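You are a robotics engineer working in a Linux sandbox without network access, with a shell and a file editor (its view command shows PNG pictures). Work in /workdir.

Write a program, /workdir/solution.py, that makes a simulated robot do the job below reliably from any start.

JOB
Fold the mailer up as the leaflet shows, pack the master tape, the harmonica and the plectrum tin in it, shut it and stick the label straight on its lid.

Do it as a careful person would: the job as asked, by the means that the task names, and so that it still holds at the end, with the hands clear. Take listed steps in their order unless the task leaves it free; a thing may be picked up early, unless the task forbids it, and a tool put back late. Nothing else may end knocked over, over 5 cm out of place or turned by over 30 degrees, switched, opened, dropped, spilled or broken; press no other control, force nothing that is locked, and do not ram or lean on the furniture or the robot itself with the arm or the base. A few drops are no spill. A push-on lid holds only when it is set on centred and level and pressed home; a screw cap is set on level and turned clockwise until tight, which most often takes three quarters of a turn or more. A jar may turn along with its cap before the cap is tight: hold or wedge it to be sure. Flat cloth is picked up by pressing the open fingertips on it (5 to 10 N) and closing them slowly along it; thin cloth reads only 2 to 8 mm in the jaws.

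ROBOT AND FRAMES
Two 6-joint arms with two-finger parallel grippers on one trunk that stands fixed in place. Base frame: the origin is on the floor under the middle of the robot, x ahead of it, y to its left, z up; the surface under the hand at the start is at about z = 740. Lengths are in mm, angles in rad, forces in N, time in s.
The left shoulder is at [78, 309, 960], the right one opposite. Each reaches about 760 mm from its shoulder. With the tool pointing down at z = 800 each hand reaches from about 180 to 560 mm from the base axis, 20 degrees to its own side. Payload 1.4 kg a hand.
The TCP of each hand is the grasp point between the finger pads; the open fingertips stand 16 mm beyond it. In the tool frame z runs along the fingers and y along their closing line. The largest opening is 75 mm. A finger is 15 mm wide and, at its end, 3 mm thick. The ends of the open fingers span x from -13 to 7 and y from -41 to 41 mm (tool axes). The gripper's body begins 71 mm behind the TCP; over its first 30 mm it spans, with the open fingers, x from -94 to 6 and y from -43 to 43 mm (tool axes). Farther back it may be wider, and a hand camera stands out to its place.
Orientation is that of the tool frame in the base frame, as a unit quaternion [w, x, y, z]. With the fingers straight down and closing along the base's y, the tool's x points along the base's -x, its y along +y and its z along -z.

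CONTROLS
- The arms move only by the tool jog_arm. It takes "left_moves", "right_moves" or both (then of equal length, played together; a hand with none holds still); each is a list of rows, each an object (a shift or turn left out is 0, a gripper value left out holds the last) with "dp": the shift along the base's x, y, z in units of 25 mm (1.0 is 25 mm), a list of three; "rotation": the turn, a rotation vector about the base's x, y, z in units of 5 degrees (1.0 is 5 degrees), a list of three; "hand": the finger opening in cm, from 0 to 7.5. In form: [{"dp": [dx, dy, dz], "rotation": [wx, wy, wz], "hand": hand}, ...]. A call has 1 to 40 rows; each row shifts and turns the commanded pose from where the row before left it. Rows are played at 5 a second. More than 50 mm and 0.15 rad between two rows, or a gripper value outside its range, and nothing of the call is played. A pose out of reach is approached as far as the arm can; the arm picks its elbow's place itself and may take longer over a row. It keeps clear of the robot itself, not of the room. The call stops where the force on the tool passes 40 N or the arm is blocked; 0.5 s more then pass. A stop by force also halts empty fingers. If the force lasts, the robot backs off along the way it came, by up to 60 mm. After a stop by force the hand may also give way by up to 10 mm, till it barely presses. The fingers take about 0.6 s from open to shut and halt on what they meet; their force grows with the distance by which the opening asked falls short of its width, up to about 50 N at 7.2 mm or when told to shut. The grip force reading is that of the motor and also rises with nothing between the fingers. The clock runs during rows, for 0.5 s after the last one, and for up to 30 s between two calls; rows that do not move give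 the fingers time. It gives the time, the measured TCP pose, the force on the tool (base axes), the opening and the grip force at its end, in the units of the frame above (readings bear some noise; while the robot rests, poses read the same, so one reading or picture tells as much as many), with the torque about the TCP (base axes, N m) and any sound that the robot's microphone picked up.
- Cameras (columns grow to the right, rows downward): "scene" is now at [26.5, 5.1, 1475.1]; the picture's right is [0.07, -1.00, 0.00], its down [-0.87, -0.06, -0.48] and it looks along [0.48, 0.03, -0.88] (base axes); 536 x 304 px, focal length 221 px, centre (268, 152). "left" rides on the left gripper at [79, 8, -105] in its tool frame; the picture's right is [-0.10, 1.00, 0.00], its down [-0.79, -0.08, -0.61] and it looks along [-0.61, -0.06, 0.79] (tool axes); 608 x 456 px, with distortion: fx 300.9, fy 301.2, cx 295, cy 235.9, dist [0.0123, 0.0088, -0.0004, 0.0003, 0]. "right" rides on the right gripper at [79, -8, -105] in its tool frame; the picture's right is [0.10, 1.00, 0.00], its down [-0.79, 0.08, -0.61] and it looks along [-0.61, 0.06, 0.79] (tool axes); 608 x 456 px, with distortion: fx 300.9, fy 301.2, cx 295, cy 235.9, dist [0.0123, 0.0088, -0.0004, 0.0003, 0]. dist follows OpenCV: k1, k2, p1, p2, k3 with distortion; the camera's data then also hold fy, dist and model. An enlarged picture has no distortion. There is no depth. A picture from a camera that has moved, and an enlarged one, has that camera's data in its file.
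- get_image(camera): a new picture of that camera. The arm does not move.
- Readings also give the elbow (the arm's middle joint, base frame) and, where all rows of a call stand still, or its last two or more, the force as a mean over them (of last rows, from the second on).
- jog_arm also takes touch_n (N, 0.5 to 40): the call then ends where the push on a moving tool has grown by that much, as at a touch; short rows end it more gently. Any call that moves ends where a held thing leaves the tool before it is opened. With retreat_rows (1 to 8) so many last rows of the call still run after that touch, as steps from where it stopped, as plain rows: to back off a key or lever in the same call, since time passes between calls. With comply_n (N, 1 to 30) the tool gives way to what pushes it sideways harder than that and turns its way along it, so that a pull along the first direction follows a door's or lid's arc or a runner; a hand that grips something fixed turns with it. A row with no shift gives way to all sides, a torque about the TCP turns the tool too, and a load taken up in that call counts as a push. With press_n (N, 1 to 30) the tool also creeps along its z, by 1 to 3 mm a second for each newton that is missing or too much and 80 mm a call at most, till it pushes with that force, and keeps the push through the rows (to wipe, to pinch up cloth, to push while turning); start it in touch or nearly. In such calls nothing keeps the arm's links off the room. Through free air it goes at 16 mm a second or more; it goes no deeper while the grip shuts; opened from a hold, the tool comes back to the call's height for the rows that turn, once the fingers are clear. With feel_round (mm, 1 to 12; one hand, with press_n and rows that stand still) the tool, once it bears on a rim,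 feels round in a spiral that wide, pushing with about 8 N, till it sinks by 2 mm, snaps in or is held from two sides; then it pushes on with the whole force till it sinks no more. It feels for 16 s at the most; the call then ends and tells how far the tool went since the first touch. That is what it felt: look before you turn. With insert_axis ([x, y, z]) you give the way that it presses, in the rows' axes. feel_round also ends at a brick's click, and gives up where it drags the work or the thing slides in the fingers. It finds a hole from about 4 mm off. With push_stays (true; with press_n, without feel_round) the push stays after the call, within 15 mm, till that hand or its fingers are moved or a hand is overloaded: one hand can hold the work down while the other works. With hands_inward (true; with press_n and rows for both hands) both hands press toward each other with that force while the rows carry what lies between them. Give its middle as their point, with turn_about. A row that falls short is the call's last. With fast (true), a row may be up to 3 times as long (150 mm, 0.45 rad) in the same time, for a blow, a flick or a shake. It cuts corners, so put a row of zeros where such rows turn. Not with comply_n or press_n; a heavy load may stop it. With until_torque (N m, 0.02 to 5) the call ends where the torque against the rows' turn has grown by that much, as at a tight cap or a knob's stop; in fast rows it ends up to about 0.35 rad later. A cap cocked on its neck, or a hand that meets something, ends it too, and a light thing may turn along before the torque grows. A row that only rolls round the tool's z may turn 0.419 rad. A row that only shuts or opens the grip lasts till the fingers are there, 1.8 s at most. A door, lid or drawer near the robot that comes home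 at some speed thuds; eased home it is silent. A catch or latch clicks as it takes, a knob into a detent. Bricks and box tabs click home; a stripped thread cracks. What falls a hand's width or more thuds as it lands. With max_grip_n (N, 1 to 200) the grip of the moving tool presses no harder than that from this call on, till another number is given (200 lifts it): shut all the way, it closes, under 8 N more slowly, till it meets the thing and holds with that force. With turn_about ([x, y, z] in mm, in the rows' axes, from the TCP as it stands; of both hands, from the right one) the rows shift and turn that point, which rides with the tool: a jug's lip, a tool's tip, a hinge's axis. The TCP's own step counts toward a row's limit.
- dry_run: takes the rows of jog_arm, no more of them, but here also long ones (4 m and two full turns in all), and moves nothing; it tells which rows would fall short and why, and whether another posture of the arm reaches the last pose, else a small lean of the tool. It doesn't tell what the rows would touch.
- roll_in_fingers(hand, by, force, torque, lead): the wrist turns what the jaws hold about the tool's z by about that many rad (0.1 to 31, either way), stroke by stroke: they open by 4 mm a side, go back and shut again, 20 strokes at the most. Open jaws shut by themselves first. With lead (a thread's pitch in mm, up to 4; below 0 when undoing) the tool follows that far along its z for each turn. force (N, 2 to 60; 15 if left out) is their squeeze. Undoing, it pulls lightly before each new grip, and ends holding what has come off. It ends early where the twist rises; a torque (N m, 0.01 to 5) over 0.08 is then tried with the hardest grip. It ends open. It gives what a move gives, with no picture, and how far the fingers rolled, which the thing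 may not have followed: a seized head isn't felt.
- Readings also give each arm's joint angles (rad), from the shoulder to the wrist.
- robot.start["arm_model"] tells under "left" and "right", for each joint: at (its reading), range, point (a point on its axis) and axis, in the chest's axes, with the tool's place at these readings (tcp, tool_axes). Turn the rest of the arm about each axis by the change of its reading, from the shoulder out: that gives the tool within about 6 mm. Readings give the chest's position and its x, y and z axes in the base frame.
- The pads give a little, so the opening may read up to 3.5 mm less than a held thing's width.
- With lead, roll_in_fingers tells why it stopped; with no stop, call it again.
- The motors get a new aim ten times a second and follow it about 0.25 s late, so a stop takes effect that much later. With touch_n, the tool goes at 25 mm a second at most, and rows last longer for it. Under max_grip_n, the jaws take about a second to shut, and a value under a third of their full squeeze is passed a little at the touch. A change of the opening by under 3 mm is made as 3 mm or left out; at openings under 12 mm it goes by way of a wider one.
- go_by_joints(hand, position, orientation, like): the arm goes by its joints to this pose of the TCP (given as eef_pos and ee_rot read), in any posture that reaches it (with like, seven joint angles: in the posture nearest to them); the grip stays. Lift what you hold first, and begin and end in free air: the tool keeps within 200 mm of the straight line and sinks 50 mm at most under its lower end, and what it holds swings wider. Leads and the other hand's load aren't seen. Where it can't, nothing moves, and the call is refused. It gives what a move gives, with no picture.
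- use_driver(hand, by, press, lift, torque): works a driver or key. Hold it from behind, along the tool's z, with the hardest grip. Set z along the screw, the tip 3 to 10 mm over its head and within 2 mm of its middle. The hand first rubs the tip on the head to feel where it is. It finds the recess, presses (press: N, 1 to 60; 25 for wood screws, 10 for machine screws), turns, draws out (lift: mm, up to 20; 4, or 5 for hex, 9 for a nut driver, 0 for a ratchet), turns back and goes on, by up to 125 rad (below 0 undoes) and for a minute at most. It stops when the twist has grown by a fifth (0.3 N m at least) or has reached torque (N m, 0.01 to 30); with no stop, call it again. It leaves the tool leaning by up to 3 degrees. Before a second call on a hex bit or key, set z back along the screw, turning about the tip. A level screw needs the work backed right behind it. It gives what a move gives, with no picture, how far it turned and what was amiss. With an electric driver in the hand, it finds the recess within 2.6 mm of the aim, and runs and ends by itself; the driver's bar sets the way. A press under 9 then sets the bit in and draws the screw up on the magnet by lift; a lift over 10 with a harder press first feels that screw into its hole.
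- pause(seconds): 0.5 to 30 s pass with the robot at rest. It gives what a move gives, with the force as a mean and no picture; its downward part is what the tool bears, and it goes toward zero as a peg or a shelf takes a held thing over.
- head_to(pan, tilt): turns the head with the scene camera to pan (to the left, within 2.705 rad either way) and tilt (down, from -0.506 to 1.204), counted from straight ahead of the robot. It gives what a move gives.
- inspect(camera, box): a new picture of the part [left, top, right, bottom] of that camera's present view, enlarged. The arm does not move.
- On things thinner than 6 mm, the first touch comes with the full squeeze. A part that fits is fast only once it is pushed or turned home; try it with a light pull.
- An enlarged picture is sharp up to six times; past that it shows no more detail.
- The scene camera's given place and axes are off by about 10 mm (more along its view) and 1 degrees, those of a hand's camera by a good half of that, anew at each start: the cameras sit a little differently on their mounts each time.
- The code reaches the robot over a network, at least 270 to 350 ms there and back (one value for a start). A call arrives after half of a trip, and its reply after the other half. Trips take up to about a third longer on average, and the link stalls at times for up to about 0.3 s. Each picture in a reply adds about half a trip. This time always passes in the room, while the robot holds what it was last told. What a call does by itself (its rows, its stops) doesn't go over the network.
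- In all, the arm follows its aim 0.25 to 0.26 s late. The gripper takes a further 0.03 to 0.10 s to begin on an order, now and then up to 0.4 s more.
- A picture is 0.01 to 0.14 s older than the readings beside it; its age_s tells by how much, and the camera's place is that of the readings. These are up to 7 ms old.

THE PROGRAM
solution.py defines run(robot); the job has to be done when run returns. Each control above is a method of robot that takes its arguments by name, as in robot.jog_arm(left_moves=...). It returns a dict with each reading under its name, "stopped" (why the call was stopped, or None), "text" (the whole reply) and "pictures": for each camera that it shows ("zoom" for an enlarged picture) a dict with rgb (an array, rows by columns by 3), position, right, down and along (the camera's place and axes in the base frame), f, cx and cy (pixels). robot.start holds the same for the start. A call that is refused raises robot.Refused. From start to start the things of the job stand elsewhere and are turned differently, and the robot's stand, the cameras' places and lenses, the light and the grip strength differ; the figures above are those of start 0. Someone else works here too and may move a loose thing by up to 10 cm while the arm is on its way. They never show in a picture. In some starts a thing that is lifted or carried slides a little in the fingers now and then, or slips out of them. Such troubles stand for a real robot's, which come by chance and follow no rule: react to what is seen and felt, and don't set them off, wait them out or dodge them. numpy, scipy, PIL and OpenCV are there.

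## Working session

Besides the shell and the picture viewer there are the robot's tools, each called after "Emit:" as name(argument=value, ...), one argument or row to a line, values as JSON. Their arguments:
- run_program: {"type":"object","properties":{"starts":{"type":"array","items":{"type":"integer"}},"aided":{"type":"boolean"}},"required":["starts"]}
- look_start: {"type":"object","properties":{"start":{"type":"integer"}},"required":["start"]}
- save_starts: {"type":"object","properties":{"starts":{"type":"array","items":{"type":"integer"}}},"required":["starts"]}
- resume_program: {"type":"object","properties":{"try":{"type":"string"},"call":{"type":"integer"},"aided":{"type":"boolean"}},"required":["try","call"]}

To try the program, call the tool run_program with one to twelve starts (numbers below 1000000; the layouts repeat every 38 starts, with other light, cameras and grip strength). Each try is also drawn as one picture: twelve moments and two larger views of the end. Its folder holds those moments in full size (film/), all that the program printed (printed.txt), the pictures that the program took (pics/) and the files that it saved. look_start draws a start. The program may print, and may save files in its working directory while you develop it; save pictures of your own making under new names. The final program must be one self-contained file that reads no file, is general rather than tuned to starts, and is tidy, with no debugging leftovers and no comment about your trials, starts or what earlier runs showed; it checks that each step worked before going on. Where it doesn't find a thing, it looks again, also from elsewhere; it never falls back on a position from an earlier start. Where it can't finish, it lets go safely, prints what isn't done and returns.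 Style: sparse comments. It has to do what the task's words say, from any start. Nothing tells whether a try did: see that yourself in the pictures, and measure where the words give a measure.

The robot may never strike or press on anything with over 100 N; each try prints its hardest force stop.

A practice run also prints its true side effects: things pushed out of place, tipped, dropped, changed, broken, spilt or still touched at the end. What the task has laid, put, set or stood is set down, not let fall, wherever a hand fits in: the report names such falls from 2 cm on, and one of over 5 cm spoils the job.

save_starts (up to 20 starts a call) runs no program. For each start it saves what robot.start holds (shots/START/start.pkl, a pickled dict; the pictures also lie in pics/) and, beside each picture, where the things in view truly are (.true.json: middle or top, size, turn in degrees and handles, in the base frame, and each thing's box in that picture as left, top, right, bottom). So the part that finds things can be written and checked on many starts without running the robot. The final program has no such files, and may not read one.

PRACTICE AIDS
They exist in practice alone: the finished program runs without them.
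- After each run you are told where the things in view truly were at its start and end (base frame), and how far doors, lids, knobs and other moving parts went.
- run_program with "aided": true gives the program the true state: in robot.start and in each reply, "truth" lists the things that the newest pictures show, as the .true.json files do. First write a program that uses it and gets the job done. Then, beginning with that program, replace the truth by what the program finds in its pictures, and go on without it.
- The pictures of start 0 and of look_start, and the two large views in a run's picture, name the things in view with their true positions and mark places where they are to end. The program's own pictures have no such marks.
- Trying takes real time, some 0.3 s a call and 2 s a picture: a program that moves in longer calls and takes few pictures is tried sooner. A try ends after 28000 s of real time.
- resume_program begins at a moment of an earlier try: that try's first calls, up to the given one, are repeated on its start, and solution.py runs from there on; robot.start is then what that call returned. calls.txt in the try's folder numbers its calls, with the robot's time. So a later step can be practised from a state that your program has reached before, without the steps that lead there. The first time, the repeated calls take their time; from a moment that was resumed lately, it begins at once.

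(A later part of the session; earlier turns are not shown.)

```bash
cd /workdir && ls && wc -l *.py
```

```text
__pycache__
an1.pkl
an1.py
an10.py
an11.py
an12.py
an2.py
an3.py
an4.py
an5.py
an6.py
an7.py
an8.py
an9.py
arm.py
b1.py
b2.py
bak1
bak2
bak3
bak4
c1.py
c2.py
c3.py
c4.py
c5.py
cal.py
check.py
d1.py
d2.py
d3.py
d4.py
d5.py
dev.py
dev2.py
devrun.py
draw.py
ed.py
ends.sh
f1.py
f2.py
f3.py
fake.py
foot.py
geo.py
job.py
kin.py
label.py
layouts.py
lg.sh
lid.py
model.py
mont.py
o1.txt
o2.txt
opt.py
p1.py
p2.py
p3.py
p4.py
p5.py
pack.py
pics
plan.py
r1.py
recs.py
rect.py
rig.py
room.py
rr.py
runs
see.py
shots
solution.py
start0
start21.py
sv.py
t1.py
t2.py
t3.py
t4.py
t5.py
t6.py
t7.py
task.py
tv.py
view
w1.py
w2.py
w3.py
w4.py
w5.py
x1.py
x2.py
x3.py
    20 an1.py
    33 an10.py
    17 an11.py
    19 an12.py
    25 an2.py
    14 an3.py
    12 an4.py
    11 an5.py
    10 an6.py
    11 an7.py
    12 an8.py
    24 an9.py
   160 arm.py
    14 b1.py
    10 b2.py
    18 c1.py
    23 c2.py
    24 c3.py
     9 c4.py
     8 c5.py
   172 cal.py
    67 check.py
    22 d1.py
    12 d2.py
    23 d3.py
     9 d4.py
     8 d5.py
    68 dev.py
    67 dev2.py
    25 devrun.py
     7 draw.py
     4 ed.py
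    41 f1.py
    19 f2.py
    17 f3.py
    50 fake.py
    54 foot.py
    22 geo.py
   285 job.py
    95 kin.py
    96 label.py
    26 layouts.py
   107 lid.py
   216 model.py
    19 mont.py
    16 opt.py
    25 p1.py
     7 p2.py
    23 p3.py
    13 p4.py
    18 p5.py
   133 pack.py
   190 plan.py
    10 r1.py
     6 recs.py
    23 rect.py
   236 rig.py
   108 room.py
     6 rr.py
    68 see.py
     4 solution.py
     6 start21.py
    10 sv.py
    18 t1.py
    25 t2.py
    11 t3.py
    11 t4.py
     8 t5.py
    15 t6.py
    15 t7.py
   302 task.py
     7 tv.py
    19 w1.py
    25 w2.py
    24 w3.py
    29 w4.py
    15 w5.py
    37 x1.py
    31 x2.py
    12 x3.py
  3511 total
```

```bash
cd /workdir && cat kin.py model.py arm.py
```

```text
import numpy as np
from scipy.spatial.transform import Rotation as Rot

SIDE = {'left': 1, 'right': -1}
Q_LOW = np.array([-2.583, -1.536, 0.035, -1.536, 0.035, -2.059])
Q_HIGH = np.array([3.019, 2.059, 3.054, 1.536, 3.107, 2.059])


def unit(v):
    v = np.asarray(v, float)
    return v / np.linalg.norm(v)


def rot(axis, deg):
    return Rot.from_rotvec(unit(axis) * np.radians(deg)).as_matrix()


def rx(a):
    c, s = np.cos(a), np.sin(a)
    return np.array([[1, 0, 0], [0, c, -s], [0, s, c]])


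def ry(a):
    c, s = np.cos(a), np.sin(a)
    return np.array([[c, 0, s], [0, 1, 0], [-s, 0, c]])


def rz(a):
    c, s = np.cos(a), np.sin(a)
    return np.array([[c, -s, 0], [s, c, 0], [0, 0, 1]])


def pose(p, R=None):
    T = np.eye(4)
    T[:3, 3] = p
    if R is not None:
        T[:3, :3] = R
    return T


def apply(T, p):
    return np.asarray(p, float) @ T[:3, :3].T + T[:3, 3]


def inv(T):
    return pose(-T[:3, :3].T @ T[:3, 3], T[:3, :3].T)


def rotvec(R):
    return Rot.from_matrix(R).as_rotvec()


def turn(v):
    return Rot.from_rotvec(v).as_matrix()


def tool_axes(z, x):
    z = unit(z)
    x = unit(np.asarray(x, float) - z * np.dot(x, z))
    return np.column_stack([x, np.cross(z, x), z])


def chain(hand, q):
    """Joint points, joint axes and the tool pose for six joint angles."""
    s = SIDE[hand]
    steps = [((60, 300 * s, 960), rz, -s * q[0], (0, 0, -s)),
             ((20, 0, 0), ry, q[1], (0, 1, 0)),
             ((0, 0, 264), ry, q[2] - np.pi / 2, (0, 1, 0)),
             ((245, 0, 60), ry, q[3] - np.pi / 2, (0, 1, 0)),
             ((0, 0, -74), rx, s * (q[4] - np.pi / 2), (s, 0, 0)),
             ((0, 0, -35.3), rz, s * q[5], (0, 0, s))]
    p, R, points, axes = np.zeros(3), np.eye(3), [], []
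    for shift, f, angle, axis in steps:
        p = p + R @ shift
        R = R @ f(angle)
        points.append(p)
        axes.append(R @ axis)
    return np.array(points), np.array(axes), pose(p + R @ (-44, 0, -131), R @ np.diag([-1., 1, -1]))


def ik(hand, T):
    """Joint angles for a tool pose and the margin (rad) to the nearest limit."""
    s = SIDE[hand]
    w = apply(T, (-44, 0, -166.3)) - (60, 300 * s, 960)
    heading = np.arctan2(w[1], w[0])
    M = rz(-heading) @ T[:3, :3] @ np.diag([-1., 1, -1])
    pitch, yaw, roll = np.arctan2(M[0, 2], M[2, 2]), -np.arcsin(np.clip(M[1, 2], -1, 1)), np.arctan2(M[1, 0], M[1, 1])
    a, b = np.hypot(w[0], w[1]) - 20 + 74 * np.sin(pitch), w[2] + 74 * np.cos(pitch)
    fore, d = np.hypot(245, 60), np.hypot(a, b)
    c = (d * d - 264 ** 2 - fore ** 2) / (2 * 264 * fore)
    bend = np.arccos(np.clip(c, -1, 1))
    q1 = np.arctan2(a, b) - np.arctan2(fore * np.sin(bend), 264 + fore * np.cos(bend))
    q2 = bend + np.arctan2(60, 245)
    q = np.array([-s * heading, q1, q2, pitch + np.pi - q1 - q2, np.pi / 2 + s * yaw, s * roll])
    return q, min((q - Q_LOW).min(), (Q_HIGH - q).min(), bend if c < 1 else 1 - c)
import cv2
from functools import cached_property, lru_cache
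from scipy.ndimage import map_coordinates
from kin import *


def mirrored(points, sx=1, sy=1):
    return [(x * sx, y * sy) for x, y in points]


def both_sides(half):
    return half + mirrored(half[::-1], -1)


def both_ends(half):
    return half + mirrored(half[::-1], 1, -1)


def make_panels():
    """name: (parent, point on the crease, axis of the crease, outline); x to the right, y toward the lid."""
    panels = {
        'floor': (None, None, None, both_sides([(83.3, -56.5), (83.3, 56.5)])),
        'front': ('floor', (0, -56.5), (-1, 0), both_sides([(80, -56.5), (80, -127.4), (11, -127.4), (9.5, -122), (5.5, -118)])),
        'back': ('floor', (0, 56.5), (1, 0), both_sides([(80, 56.5), (80, 127.2)])),
        'lid': ('back', (0, 127.2), (1, 0), both_sides([(72.3, 127.2), (72.3, 237.2)])),
        'tuck': ('lid', (0, 237.2), (1, 0), both_sides([(67, 237.2), (67, 278), (64.5, 288), (59, 295), (52, 299.5), (43, 301.3)]))}
    ear = [(80, 59.2), (127.5, 59.2), (131.7, 63.5), (131.7, 109.5), (106.5, 123.5), (80, 125.4)]
    wing = [(72.3, 129.5), (83, 130.5), (93, 134.5), (105, 143), (118, 157), (133.2, 175.5), (133.2, 208), (72.3, 229.5)]
    for s, n in ((-1, 'L'), (1, 'R')):
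        for name, parent, x, outline in (
                ('outer', 'floor', 83.3, both_ends([(83.3, 56.5), (91, 57.9), (154.3, 57.9)])),
                ('top', 'outer' + n, 154.3, both_ends([(154.3, 53.7), (161.1, 53.6)])),
                ('inner', 'top' + n, 161.1, both_ends([(161.1, 53.6), (228.7, 50.8)])),
                ('fear', 'front', 80, mirrored(ear, 1, -1)), ('bear', 'back', 80, ear), ('wing', 'lid', 72.3, wing)):
            panels[name + n] = (parent, (s * x, 0), (0, -s), mirrored(outline, s))
    return panels


PANELS = make_panels()
CARD = 1.0


def panel_poses(angles):
    out = {'floor': pose((0, 0, CARD))}
    for name, (parent, point, axis, _) in PANELS.items():
        if parent:
            a = np.radians(angles.get(name, 0))
            R = rx(a * axis[0]) if axis[0] else ry(a * axis[1])
            p = np.array([*point, 0.])
            out[name] = out[parent] @ pose(p - R @ p, R)
    return out


def make_samples(step=4):
    out = {}
    for name, (_, _, _, outline) in PANELS.items():
        a = np.array(outline, float)
        b = np.roll(a, -1, 0)
        way = np.sign(np.sum(a[:, 0] * b[:, 1] - a[:, 1] * b[:, 0]))
        rows = []
        for p, q in zip(a, b):
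            n = int(np.linalg.norm(q - p) / step)
            d = unit(q - p)
            rows += [(*(p + (q - p) * (i + .5) / n), 0, *d * way, 0) for i in range(n)]
        out[name] = np.array(rows)
    return out


def make_cloud(outline, step=10):
    outline = np.array(outline, 'f4')
    lo, hi = outline.min(0), outline.max(0)
    xs, ys = (np.linspace(a, b, int((b - a) / step) + 2) for a, b in zip(lo, hi))
    return np.array([(x, y, 0) for x in xs for y in ys if cv2.pointPolygonTest(outline, (float(x), float(y)), True) > -3])


SAMPLES = make_samples()
CLOUDS = {name: make_cloud(panel[3]) for name, panel in PANELS.items()}


TINTS = {'wood': (0, 0), 'grey': (-.34, -.06), 'teal': (-.95, .26), 'green': (-.9, .72), 'purple': (-.55, -.42), 'maroon': (-.05, -.5),
         'red': (1, -.62), 'yellow': (.75, .3), 'brown': (.62, -.05)}


class View:
    hidden = wood = None

    def __init__(self, pic):
        self.rgb = pic['rgb']
        self.T = pose(pic['position'], np.column_stack([pic['right'], pic['down'], pic['along']]))
        self.T[:3, :3] = Rot.from_matrix(self.T[:3, :3]).as_matrix()
        self.f = np.array([pic['f'], pic.get('fy', pic['f'])])
        self.c = np.array([pic['cx'], pic['cy']]) - .5
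        self.k = pic.get('dist', [0, 0, 0, 0, 0])
        self.size = self.rgb.shape[1::-1]
        smooth = cv2.GaussianBlur(self.rgb.astype('f4'), (0, 0), .8)
        r, g, b = np.moveaxis(smooth, -1, 0)
        self.smooth = smooth
        self.chroma = (g + b) / 2 - r
        self.teal = (self.chroma > .09 * (r + g + b) + 2) & (g - r > .09 * (r + g + b) + 2) & (b - r > .4 * (g - r))

    @cached_property
    def tint(self):
        r, g, b = np.moveaxis(np.log(self.smooth + 6), -1, 0)
        return np.stack([r - b, g - (r + b) / 2, (r + g + b) / 3], -1)

    def wood_tint(self, points):
        uv = self.project(points).reshape(-1, 2)
        x, y = uv[self.inside(uv)].round().astype(int).T
        r, g, b = self.smooth[y, x].T
        return np.median(self.tint[y, x][(r > g) & (g > b) & (r < 1.5 * g) & (r > 1.1 * b) & (r > 50) & (self.hidden[y, x] == 0)], 0)

    @cached_property
    def colours(self):
        tint = self.tint - self.wood
        nearest = np.argmin([np.sum((tint[..., :2] - t) ** 2 * (1, 2.5), -1) for t in TINTS.values()], 0)
        return np.select([(tint[..., 2] < -1.05) & (nearest < 2), (tint[..., 2] > -.42) & (nearest == 1)], [len(TINTS), len(TINTS) + 1], nearest)

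    def weighed(self, other=0., **weights):
        """A picture of weights, by the colour of each pixel; zero where an arm is in the way."""
        return np.array([weights.get(name, other) for name in (*TINTS, 'dark', 'white')], 'f4')[self.colours] * (self.hidden == 0)

    def project(self, points, T=None):
        c = apply(inv(self.T if T is None else T), points)
        xy = c[..., :2] / np.maximum(c[..., 2:], 10)
        r2 = np.minimum(np.sum(xy ** 2, -1, keepdims=True), 4)
        k1, k2, p1, p2 = self.k[:4]
        skew = 2 * xy * (xy @ (p2, p1))[..., None] + r2 * (p2, p1)
        return (xy * (1 + k1 * r2 + k2 * r2 ** 2) + skew) * self.f + self.c

    def rays(self, pixels):
        xy = (np.asarray(pixels, float) - self.c) / self.f
        r2 = np.sum(xy ** 2, -1, keepdims=True)
        xy = xy / (1 + self.k[0] * r2 + self.k[1] * r2 ** 2)
        return np.concatenate([xy, np.ones_like(r2)], -1) @ self.T[:3, :3].T

    def on_level(self, pixels, z):
        d = self.rays(pixels)
        return self.T[:3, 3] + d * ((z - self.T[2, 3]) / d[..., 2:])

    def sample(self, image, pixels, order=1):
        return map_coordinates(image, [pixels[..., 1], pixels[..., 0]], order=order, mode='nearest')

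    def inside(self, pixels, margin=2):
        return np.all((pixels > margin) & (pixels < np.array(self.size) - 1 - margin), -1)


def silhouette(view, box, angles, T=None):
    mask = np.zeros(view.size[::-1], np.uint8)
    for name, P in panel_poses(angles).items():
        outline = np.array([(x, y, 0) for x, y in PANELS[name][3]])
        uv = view.project(apply(box @ P, outline), T)
        cv2.fillPoly(mask, [np.round(uv * 8).astype(np.int32)], 1, shift=3)
    return mask


def find_edges(view, box, angles, reach, T=None, names=None):
    """Points of the model's outline, and where the teal ends beside each of them in the picture."""
    mask = silhouette(view, box, angles, T)
    found = {}
    steps = np.arange(-reach - 3, reach + 3.1, .5)
    for name, P in panel_poses(angles).items():
        if names and name not in names:
            continue
        s = SAMPLES[name]
        uv = view.project(apply(box @ P, s[:, :3]), T)
        d = view.project(apply(box @ P, s[:, :3] + s[:, 3:]), T) - uv
        n = d[:, ::-1] * (1, -1) / (np.linalg.norm(d, axis=1, keepdims=True) + 1e-9)
        a, b = (view.sample(mask, uv + k * n, 0).astype(int) for k in (2.5, -2.5))
        n = n * (b - a)[:, None]
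        ok = (a != b) & view.inside(uv) & (view.sample(mask, uv + 6 * n, 0) == 0) & (view.sample(view.hidden, uv, 0) == 0)
        if not ok.any():
            continue
        line = uv[ok, None] + steps[:, None] * n[ok, None]
        chroma, teal = view.sample(view.chroma, line), view.sample(view.teal.astype('f4'), line) > .5
        fall = (chroma[:, 4:-8] - chroma[:, 8:-4])
        good = teal[:, :-12] & ~teal[:, 12:] & view.inside(line[:, 12:]) & view.inside(line[:, :-12])
        good &= view.sample(view.hidden, line[:, 12:], 0) == 0
        i = np.argmax(fall * good / (1 + (steps[6:-6] / reach) ** 2), 1).clip(1, fall.shape[1] - 2)
        j = np.arange(len(i))
        lo, mid, hi = fall[j, i - 1], fall[j, i], fall[j, i + 1]
        shift = steps[6:-6][i] + .25 * np.clip((lo - hi) / np.minimum(lo - 2 * mid + hi, -1e-3), -2, 2)
        keep = good[j, i] & (mid > 3)
        found[name] = (s[ok][keep, :3], n[ok][keep], (uv[ok] + shift[:, None] * n[ok])[keep], ok.sum())
    return found


def edge_errors(view, box, angles, edges, T=None):
    poses = panel_poses(angles)
    out = [np.sum((view.project(apply(box @ poses[name], p), T) - uv) * n, 1) for name, (p, n, uv, _) in edges.items()]
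    return np.concatenate(out + [np.zeros(0)])


def fit(views, state, sigma, reaches=(16, 10, 6, 4, 3, 3), names=None):
    """Robust fit of parameters x; state(x) gives the box pose, its angles and the camera poses."""
    sigma = np.asarray(sigma, float)
    x = np.zeros(len(sigma))
    for reach in reaches:
        box, angles, cams = state(x * sigma)
        edges = [find_edges(v, box, angles, reach, T, names) for v, T in zip(views, cams)]

        def errors(y):
            box, angles, cams = state(y * sigma)
            return np.concatenate([edge_errors(v, box, angles, e, T) for v, e, T in zip(views, edges, cams)])
        for _ in range(3):
            e = errors(x)
            J = np.column_stack([(errors(x + .01 * d) - e) * 100 for d in np.eye(len(x))])
            w = .1 / (1 + (e / (reach / 3)) ** 2) ** 2 * (3 / reach) ** 2
            H = J.T @ (J * w[:, None]) + np.eye(len(x))
            x = x - np.linalg.solve(H, J.T @ (w * e) + x)
    e = errors(x)
    total = sum(v[3] for d in edges for v in d.values())
    return x * sigma, np.linalg.inv(H) * np.outer(sigma, sigma), int(np.sum(np.abs(e) < 1.5)), total


def nudge(x):
    return pose(x[:3], turn(np.radians(x[3:6])))
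from model import *
from functools import lru_cache

TABLE = 740.
HANDS = ('left', 'right')
FRICTION = np.radians([.35, .37, .34, .59, .65, .61])
LOAD_FRICTION = np.radians([.094, .094, .1, .33, .6, .5])
SAG = np.radians([0, .023, .033, 0, 0, 0])
STIFFNESS = np.array([80., 80., 80., 10., 10., 10.])
STRAIN = 74
DELAY = np.array([.3, .3, .3, .75, .75, .75])
FINGER = [(16, -4, 2.5), (-8, -28, 6), (-35, -54, 19), (-49, -78, 27), (-51, -93, 28), (-66, -93, 28)]
TIP, RAIL = np.array([1., 0, 16]), np.array([6., 0, -66])
MODEL_MEAN = np.r_[np.zeros(18), 0, 0, .08, .3, .3, .1, -.15, -.08, -.03, 0, -.05, -.07]
MODEL_SIGMA = np.r_[[10] * 3, 1, 1, 1.5, 1.5, 1, 1, 3, 2, 2, 4, 4, 10, [.5] * 3, .02, .05, .08, .15, .15, .1, [.1] * 6]


def block(x, y, z):
    return np.array([(a, b, c) for a in x for b in y for c in z], float)


BALL = np.vstack([np.eye(3), -np.eye(3), block(*[(-.58, .58)] * 3)])


def hand_parts(opening):
    """Convex pieces of the gripper and its camera, in the tool frame."""
    parts = []
    for s in (-1, 1):
        cuts = [block((x, 6), (s * opening / 2, s * (opening / 2 + t)), (z,)) for z, x, t in FINGER]
        parts += [np.vstack(pair) for pair in zip(cuts, cuts[1:])]
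    return parts + [block((-94, 6), (-44, 44), (-66, -86)), block((-73, -15), (-29, 29), (-86, -140)),
                    block((-94, -70), (-16, 16), (-86, -104)), block((-20, 70), (-12, 12), (-113, -123)),
                    block((66, 98), (-22, 22), (-102, -134))]


def filled(part, step=20):
    """Points throughout a piece that is given by its eight corners."""
    p = part.reshape(2, 2, 2, 3)
    for axis in range(3):
        a, b = np.moveaxis(p, axis, 0)
        p = np.moveaxis(np.linspace(a, b, int(np.abs(b - a).max() / step) + 2), 0, axis)
    return p.reshape(-1, 3)


@lru_cache(None)
def hand_points(opening):
    return np.vstack([filled(p) for p in hand_parts(opening)])


def arm_links(hand, q):
    """From the wrist's motor back to the shoulder: the ends of each link and its radius."""
    p, axes, T = chain(hand, q)
    ahead = axes[4] * SIDE[hand]
    return (p[4] + 42 * ahead, p[4] + 62 * ahead, 37), (apply(T, (-44, 0, -140)), p[4], 33), (p[4], p[3], 38), (p[3], p[2], 42), (p[2], p[1], 45)


def arm_points(hand, q, opening, links=5):
    balls = [np.linspace(a, b, int(np.linalg.norm(b - a) / 35) + 2)[:, None] + r * BALL for a, b, r in arm_links(hand, q)[:links]]
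    return np.vstack([apply(chain(hand, q)[2], hand_points(round(opening)))] + [p.reshape(-1, 3) for p in balls])


def gravity_torque(points, axes, T):
    masses = ((1, (points[1] + points[2]) / 2, 1.4), (2, (points[2] + points[3]) / 2, 1.), (3, points[4], .45),
              (4, points[5], .4), (5, apply(T, (-30, 0, -100)), .8))
    out = np.zeros(6)
    for last, c, m in masses:
        d = c - points[:last + 1]
        out[:last + 1] += .00981 * m * (d[:, 0] * axes[:last + 1, 1] - d[:, 1] * axes[:last + 1, 0])
    return out


def between(A, B, t):
    return pose(A[:3, 3] + t * (B[:3, 3] - A[:3, 3]), turn(t * rotvec(B[:3, :3] @ A[:3, :3].T)) @ A[:3, :3])


def gap(A, B):
    return np.linalg.norm(A[:3, 3] - B[:3, 3]), np.degrees(np.linalg.norm(rotvec(A[:3, :3] @ B[:3, :3].T)))


def read_pose(reply, hand):
    w = reply[hand + '_ee_rot']
    return pose(reply[hand + '_eef_pos'], Rot.from_quat([*w[1:], w[0]]).as_matrix())


class Arm:
    """One arm: what its motors read, where that truly puts the hand, and what to command."""
    load, contact = np.zeros((0, 3)), TIP

    def __init__(self, hand, reply):
        self.hand, self.side = hand, SIDE[hand]
        self.model = MODEL_MEAN.copy()
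        self.command = read_pose(reply, hand)
        self.mount = inv(self.command) @ View(reply['pictures'][hand]).T
        self.read(reply)
        self.grip = self.opening
        self.way = np.zeros(6)
        self.aim = self.at
        self.push = np.zeros(3)
        self.sightings, self.fingers, self.lost = [], None, False

    def read(self, reply):
        self.q = ik(self.hand, read_pose(reply, self.hand))[0]
        self.lag = ik(self.hand, self.command)[0] - self.q
        self.opening = reply[self.hand + '_opening']
        self.felt = np.array(reply.get(self.hand + '_mean force', reply[self.hand + '_wrist_force']))

    def true_pose(self, q, way, model=None):
        m = self.model if model is None else model
        off = m[6:12] + m[18:24] * gravity_torque(*chain(self.hand, q)) + m[24:] * way
        centre = pose((380, 0, 800))
        return centre @ nudge(m[:6]) @ inv(centre) @ chain(self.hand, q + np.radians(off))[2]

    @property
    def slack(self):
        return np.clip(np.degrees(self.lag) / .4, -1, 1)

    @property
    def at(self):
        return self.true_pose(self.q, self.slack)

    def lens(self, model=None):
        return self.mount @ nudge((self.model if model is None else model)[12:18])

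    def joints_for(self, T, way=0):
        N = T
        for _ in range(3):
            q, margin = ik(self.hand, N)
            N = N @ inv(self.true_pose(q, way)) @ T if margin > -.3 and np.allclose(chain(self.hand, q)[2], N, atol=1) else N
        return ik(self.hand, N)

    def margin(self, T):
        return self.joints_for(T)[1]

    def yielding(self, q, force, way=0):
        """How far each motor has to be driven past q for the joints to move this way and the hand to push with this force."""
        points, axes, T = chain(self.hand, q)
        torque, weight = np.cross(axes, apply(T, self.contact) - points) @ force / 1000, gravity_torque(points, axes, T)
        torque *= STRAIN / max(STRAIN, np.linalg.norm(self.compliance(q, 0 * TIP, self.contact) @ force))
        return torque / STIFFNESS + way * (FRICTION + LOAD_FRICTION * np.abs(torque - weight)) - SAG * weight

    def compliance(self, q, point=TIP, contact=TIP):
        """How far a point of the hand gives to a force on the contact, in mm/N."""
        points, axes, T = chain(self.hand, q)
        moved, pushed = (np.cross(axes, apply(T, p) - points) for p in (point, contact))
        return moved.T @ (pushed / STIFFNESS[:, None]) / 1000

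    def rows(self, poses, pushes):
        """Commanded poses that lead the joints' friction and delay, so that the hand itself follows the given ones."""
        path, drive = [self.q], []
        for T, push in zip(poses, pushes):
            q = self.joints_for(T, self.way)[0]
            self.way = np.clip(self.way + (q - path[-1]) / np.radians(.12), -1, 1)
            path.append(q)
            drive.append(q + self.yielding(q, push, self.way))
        for i in range(len(drive) - 1):
            drive[i] += DELAY * (path[i + 2] - path[i]) / 2
        return [chain(self.hand, np.clip(u, Q_LOW + .004, Q_HIGH - .004))[2] for u in drive]

    def links(self):
        return [np.vstack([a + 1.4 * r * BALL, b + 1.4 * r * BALL]) for a, b, r in arm_links(self.hand, ik(self.hand, self.at)[0])]
```

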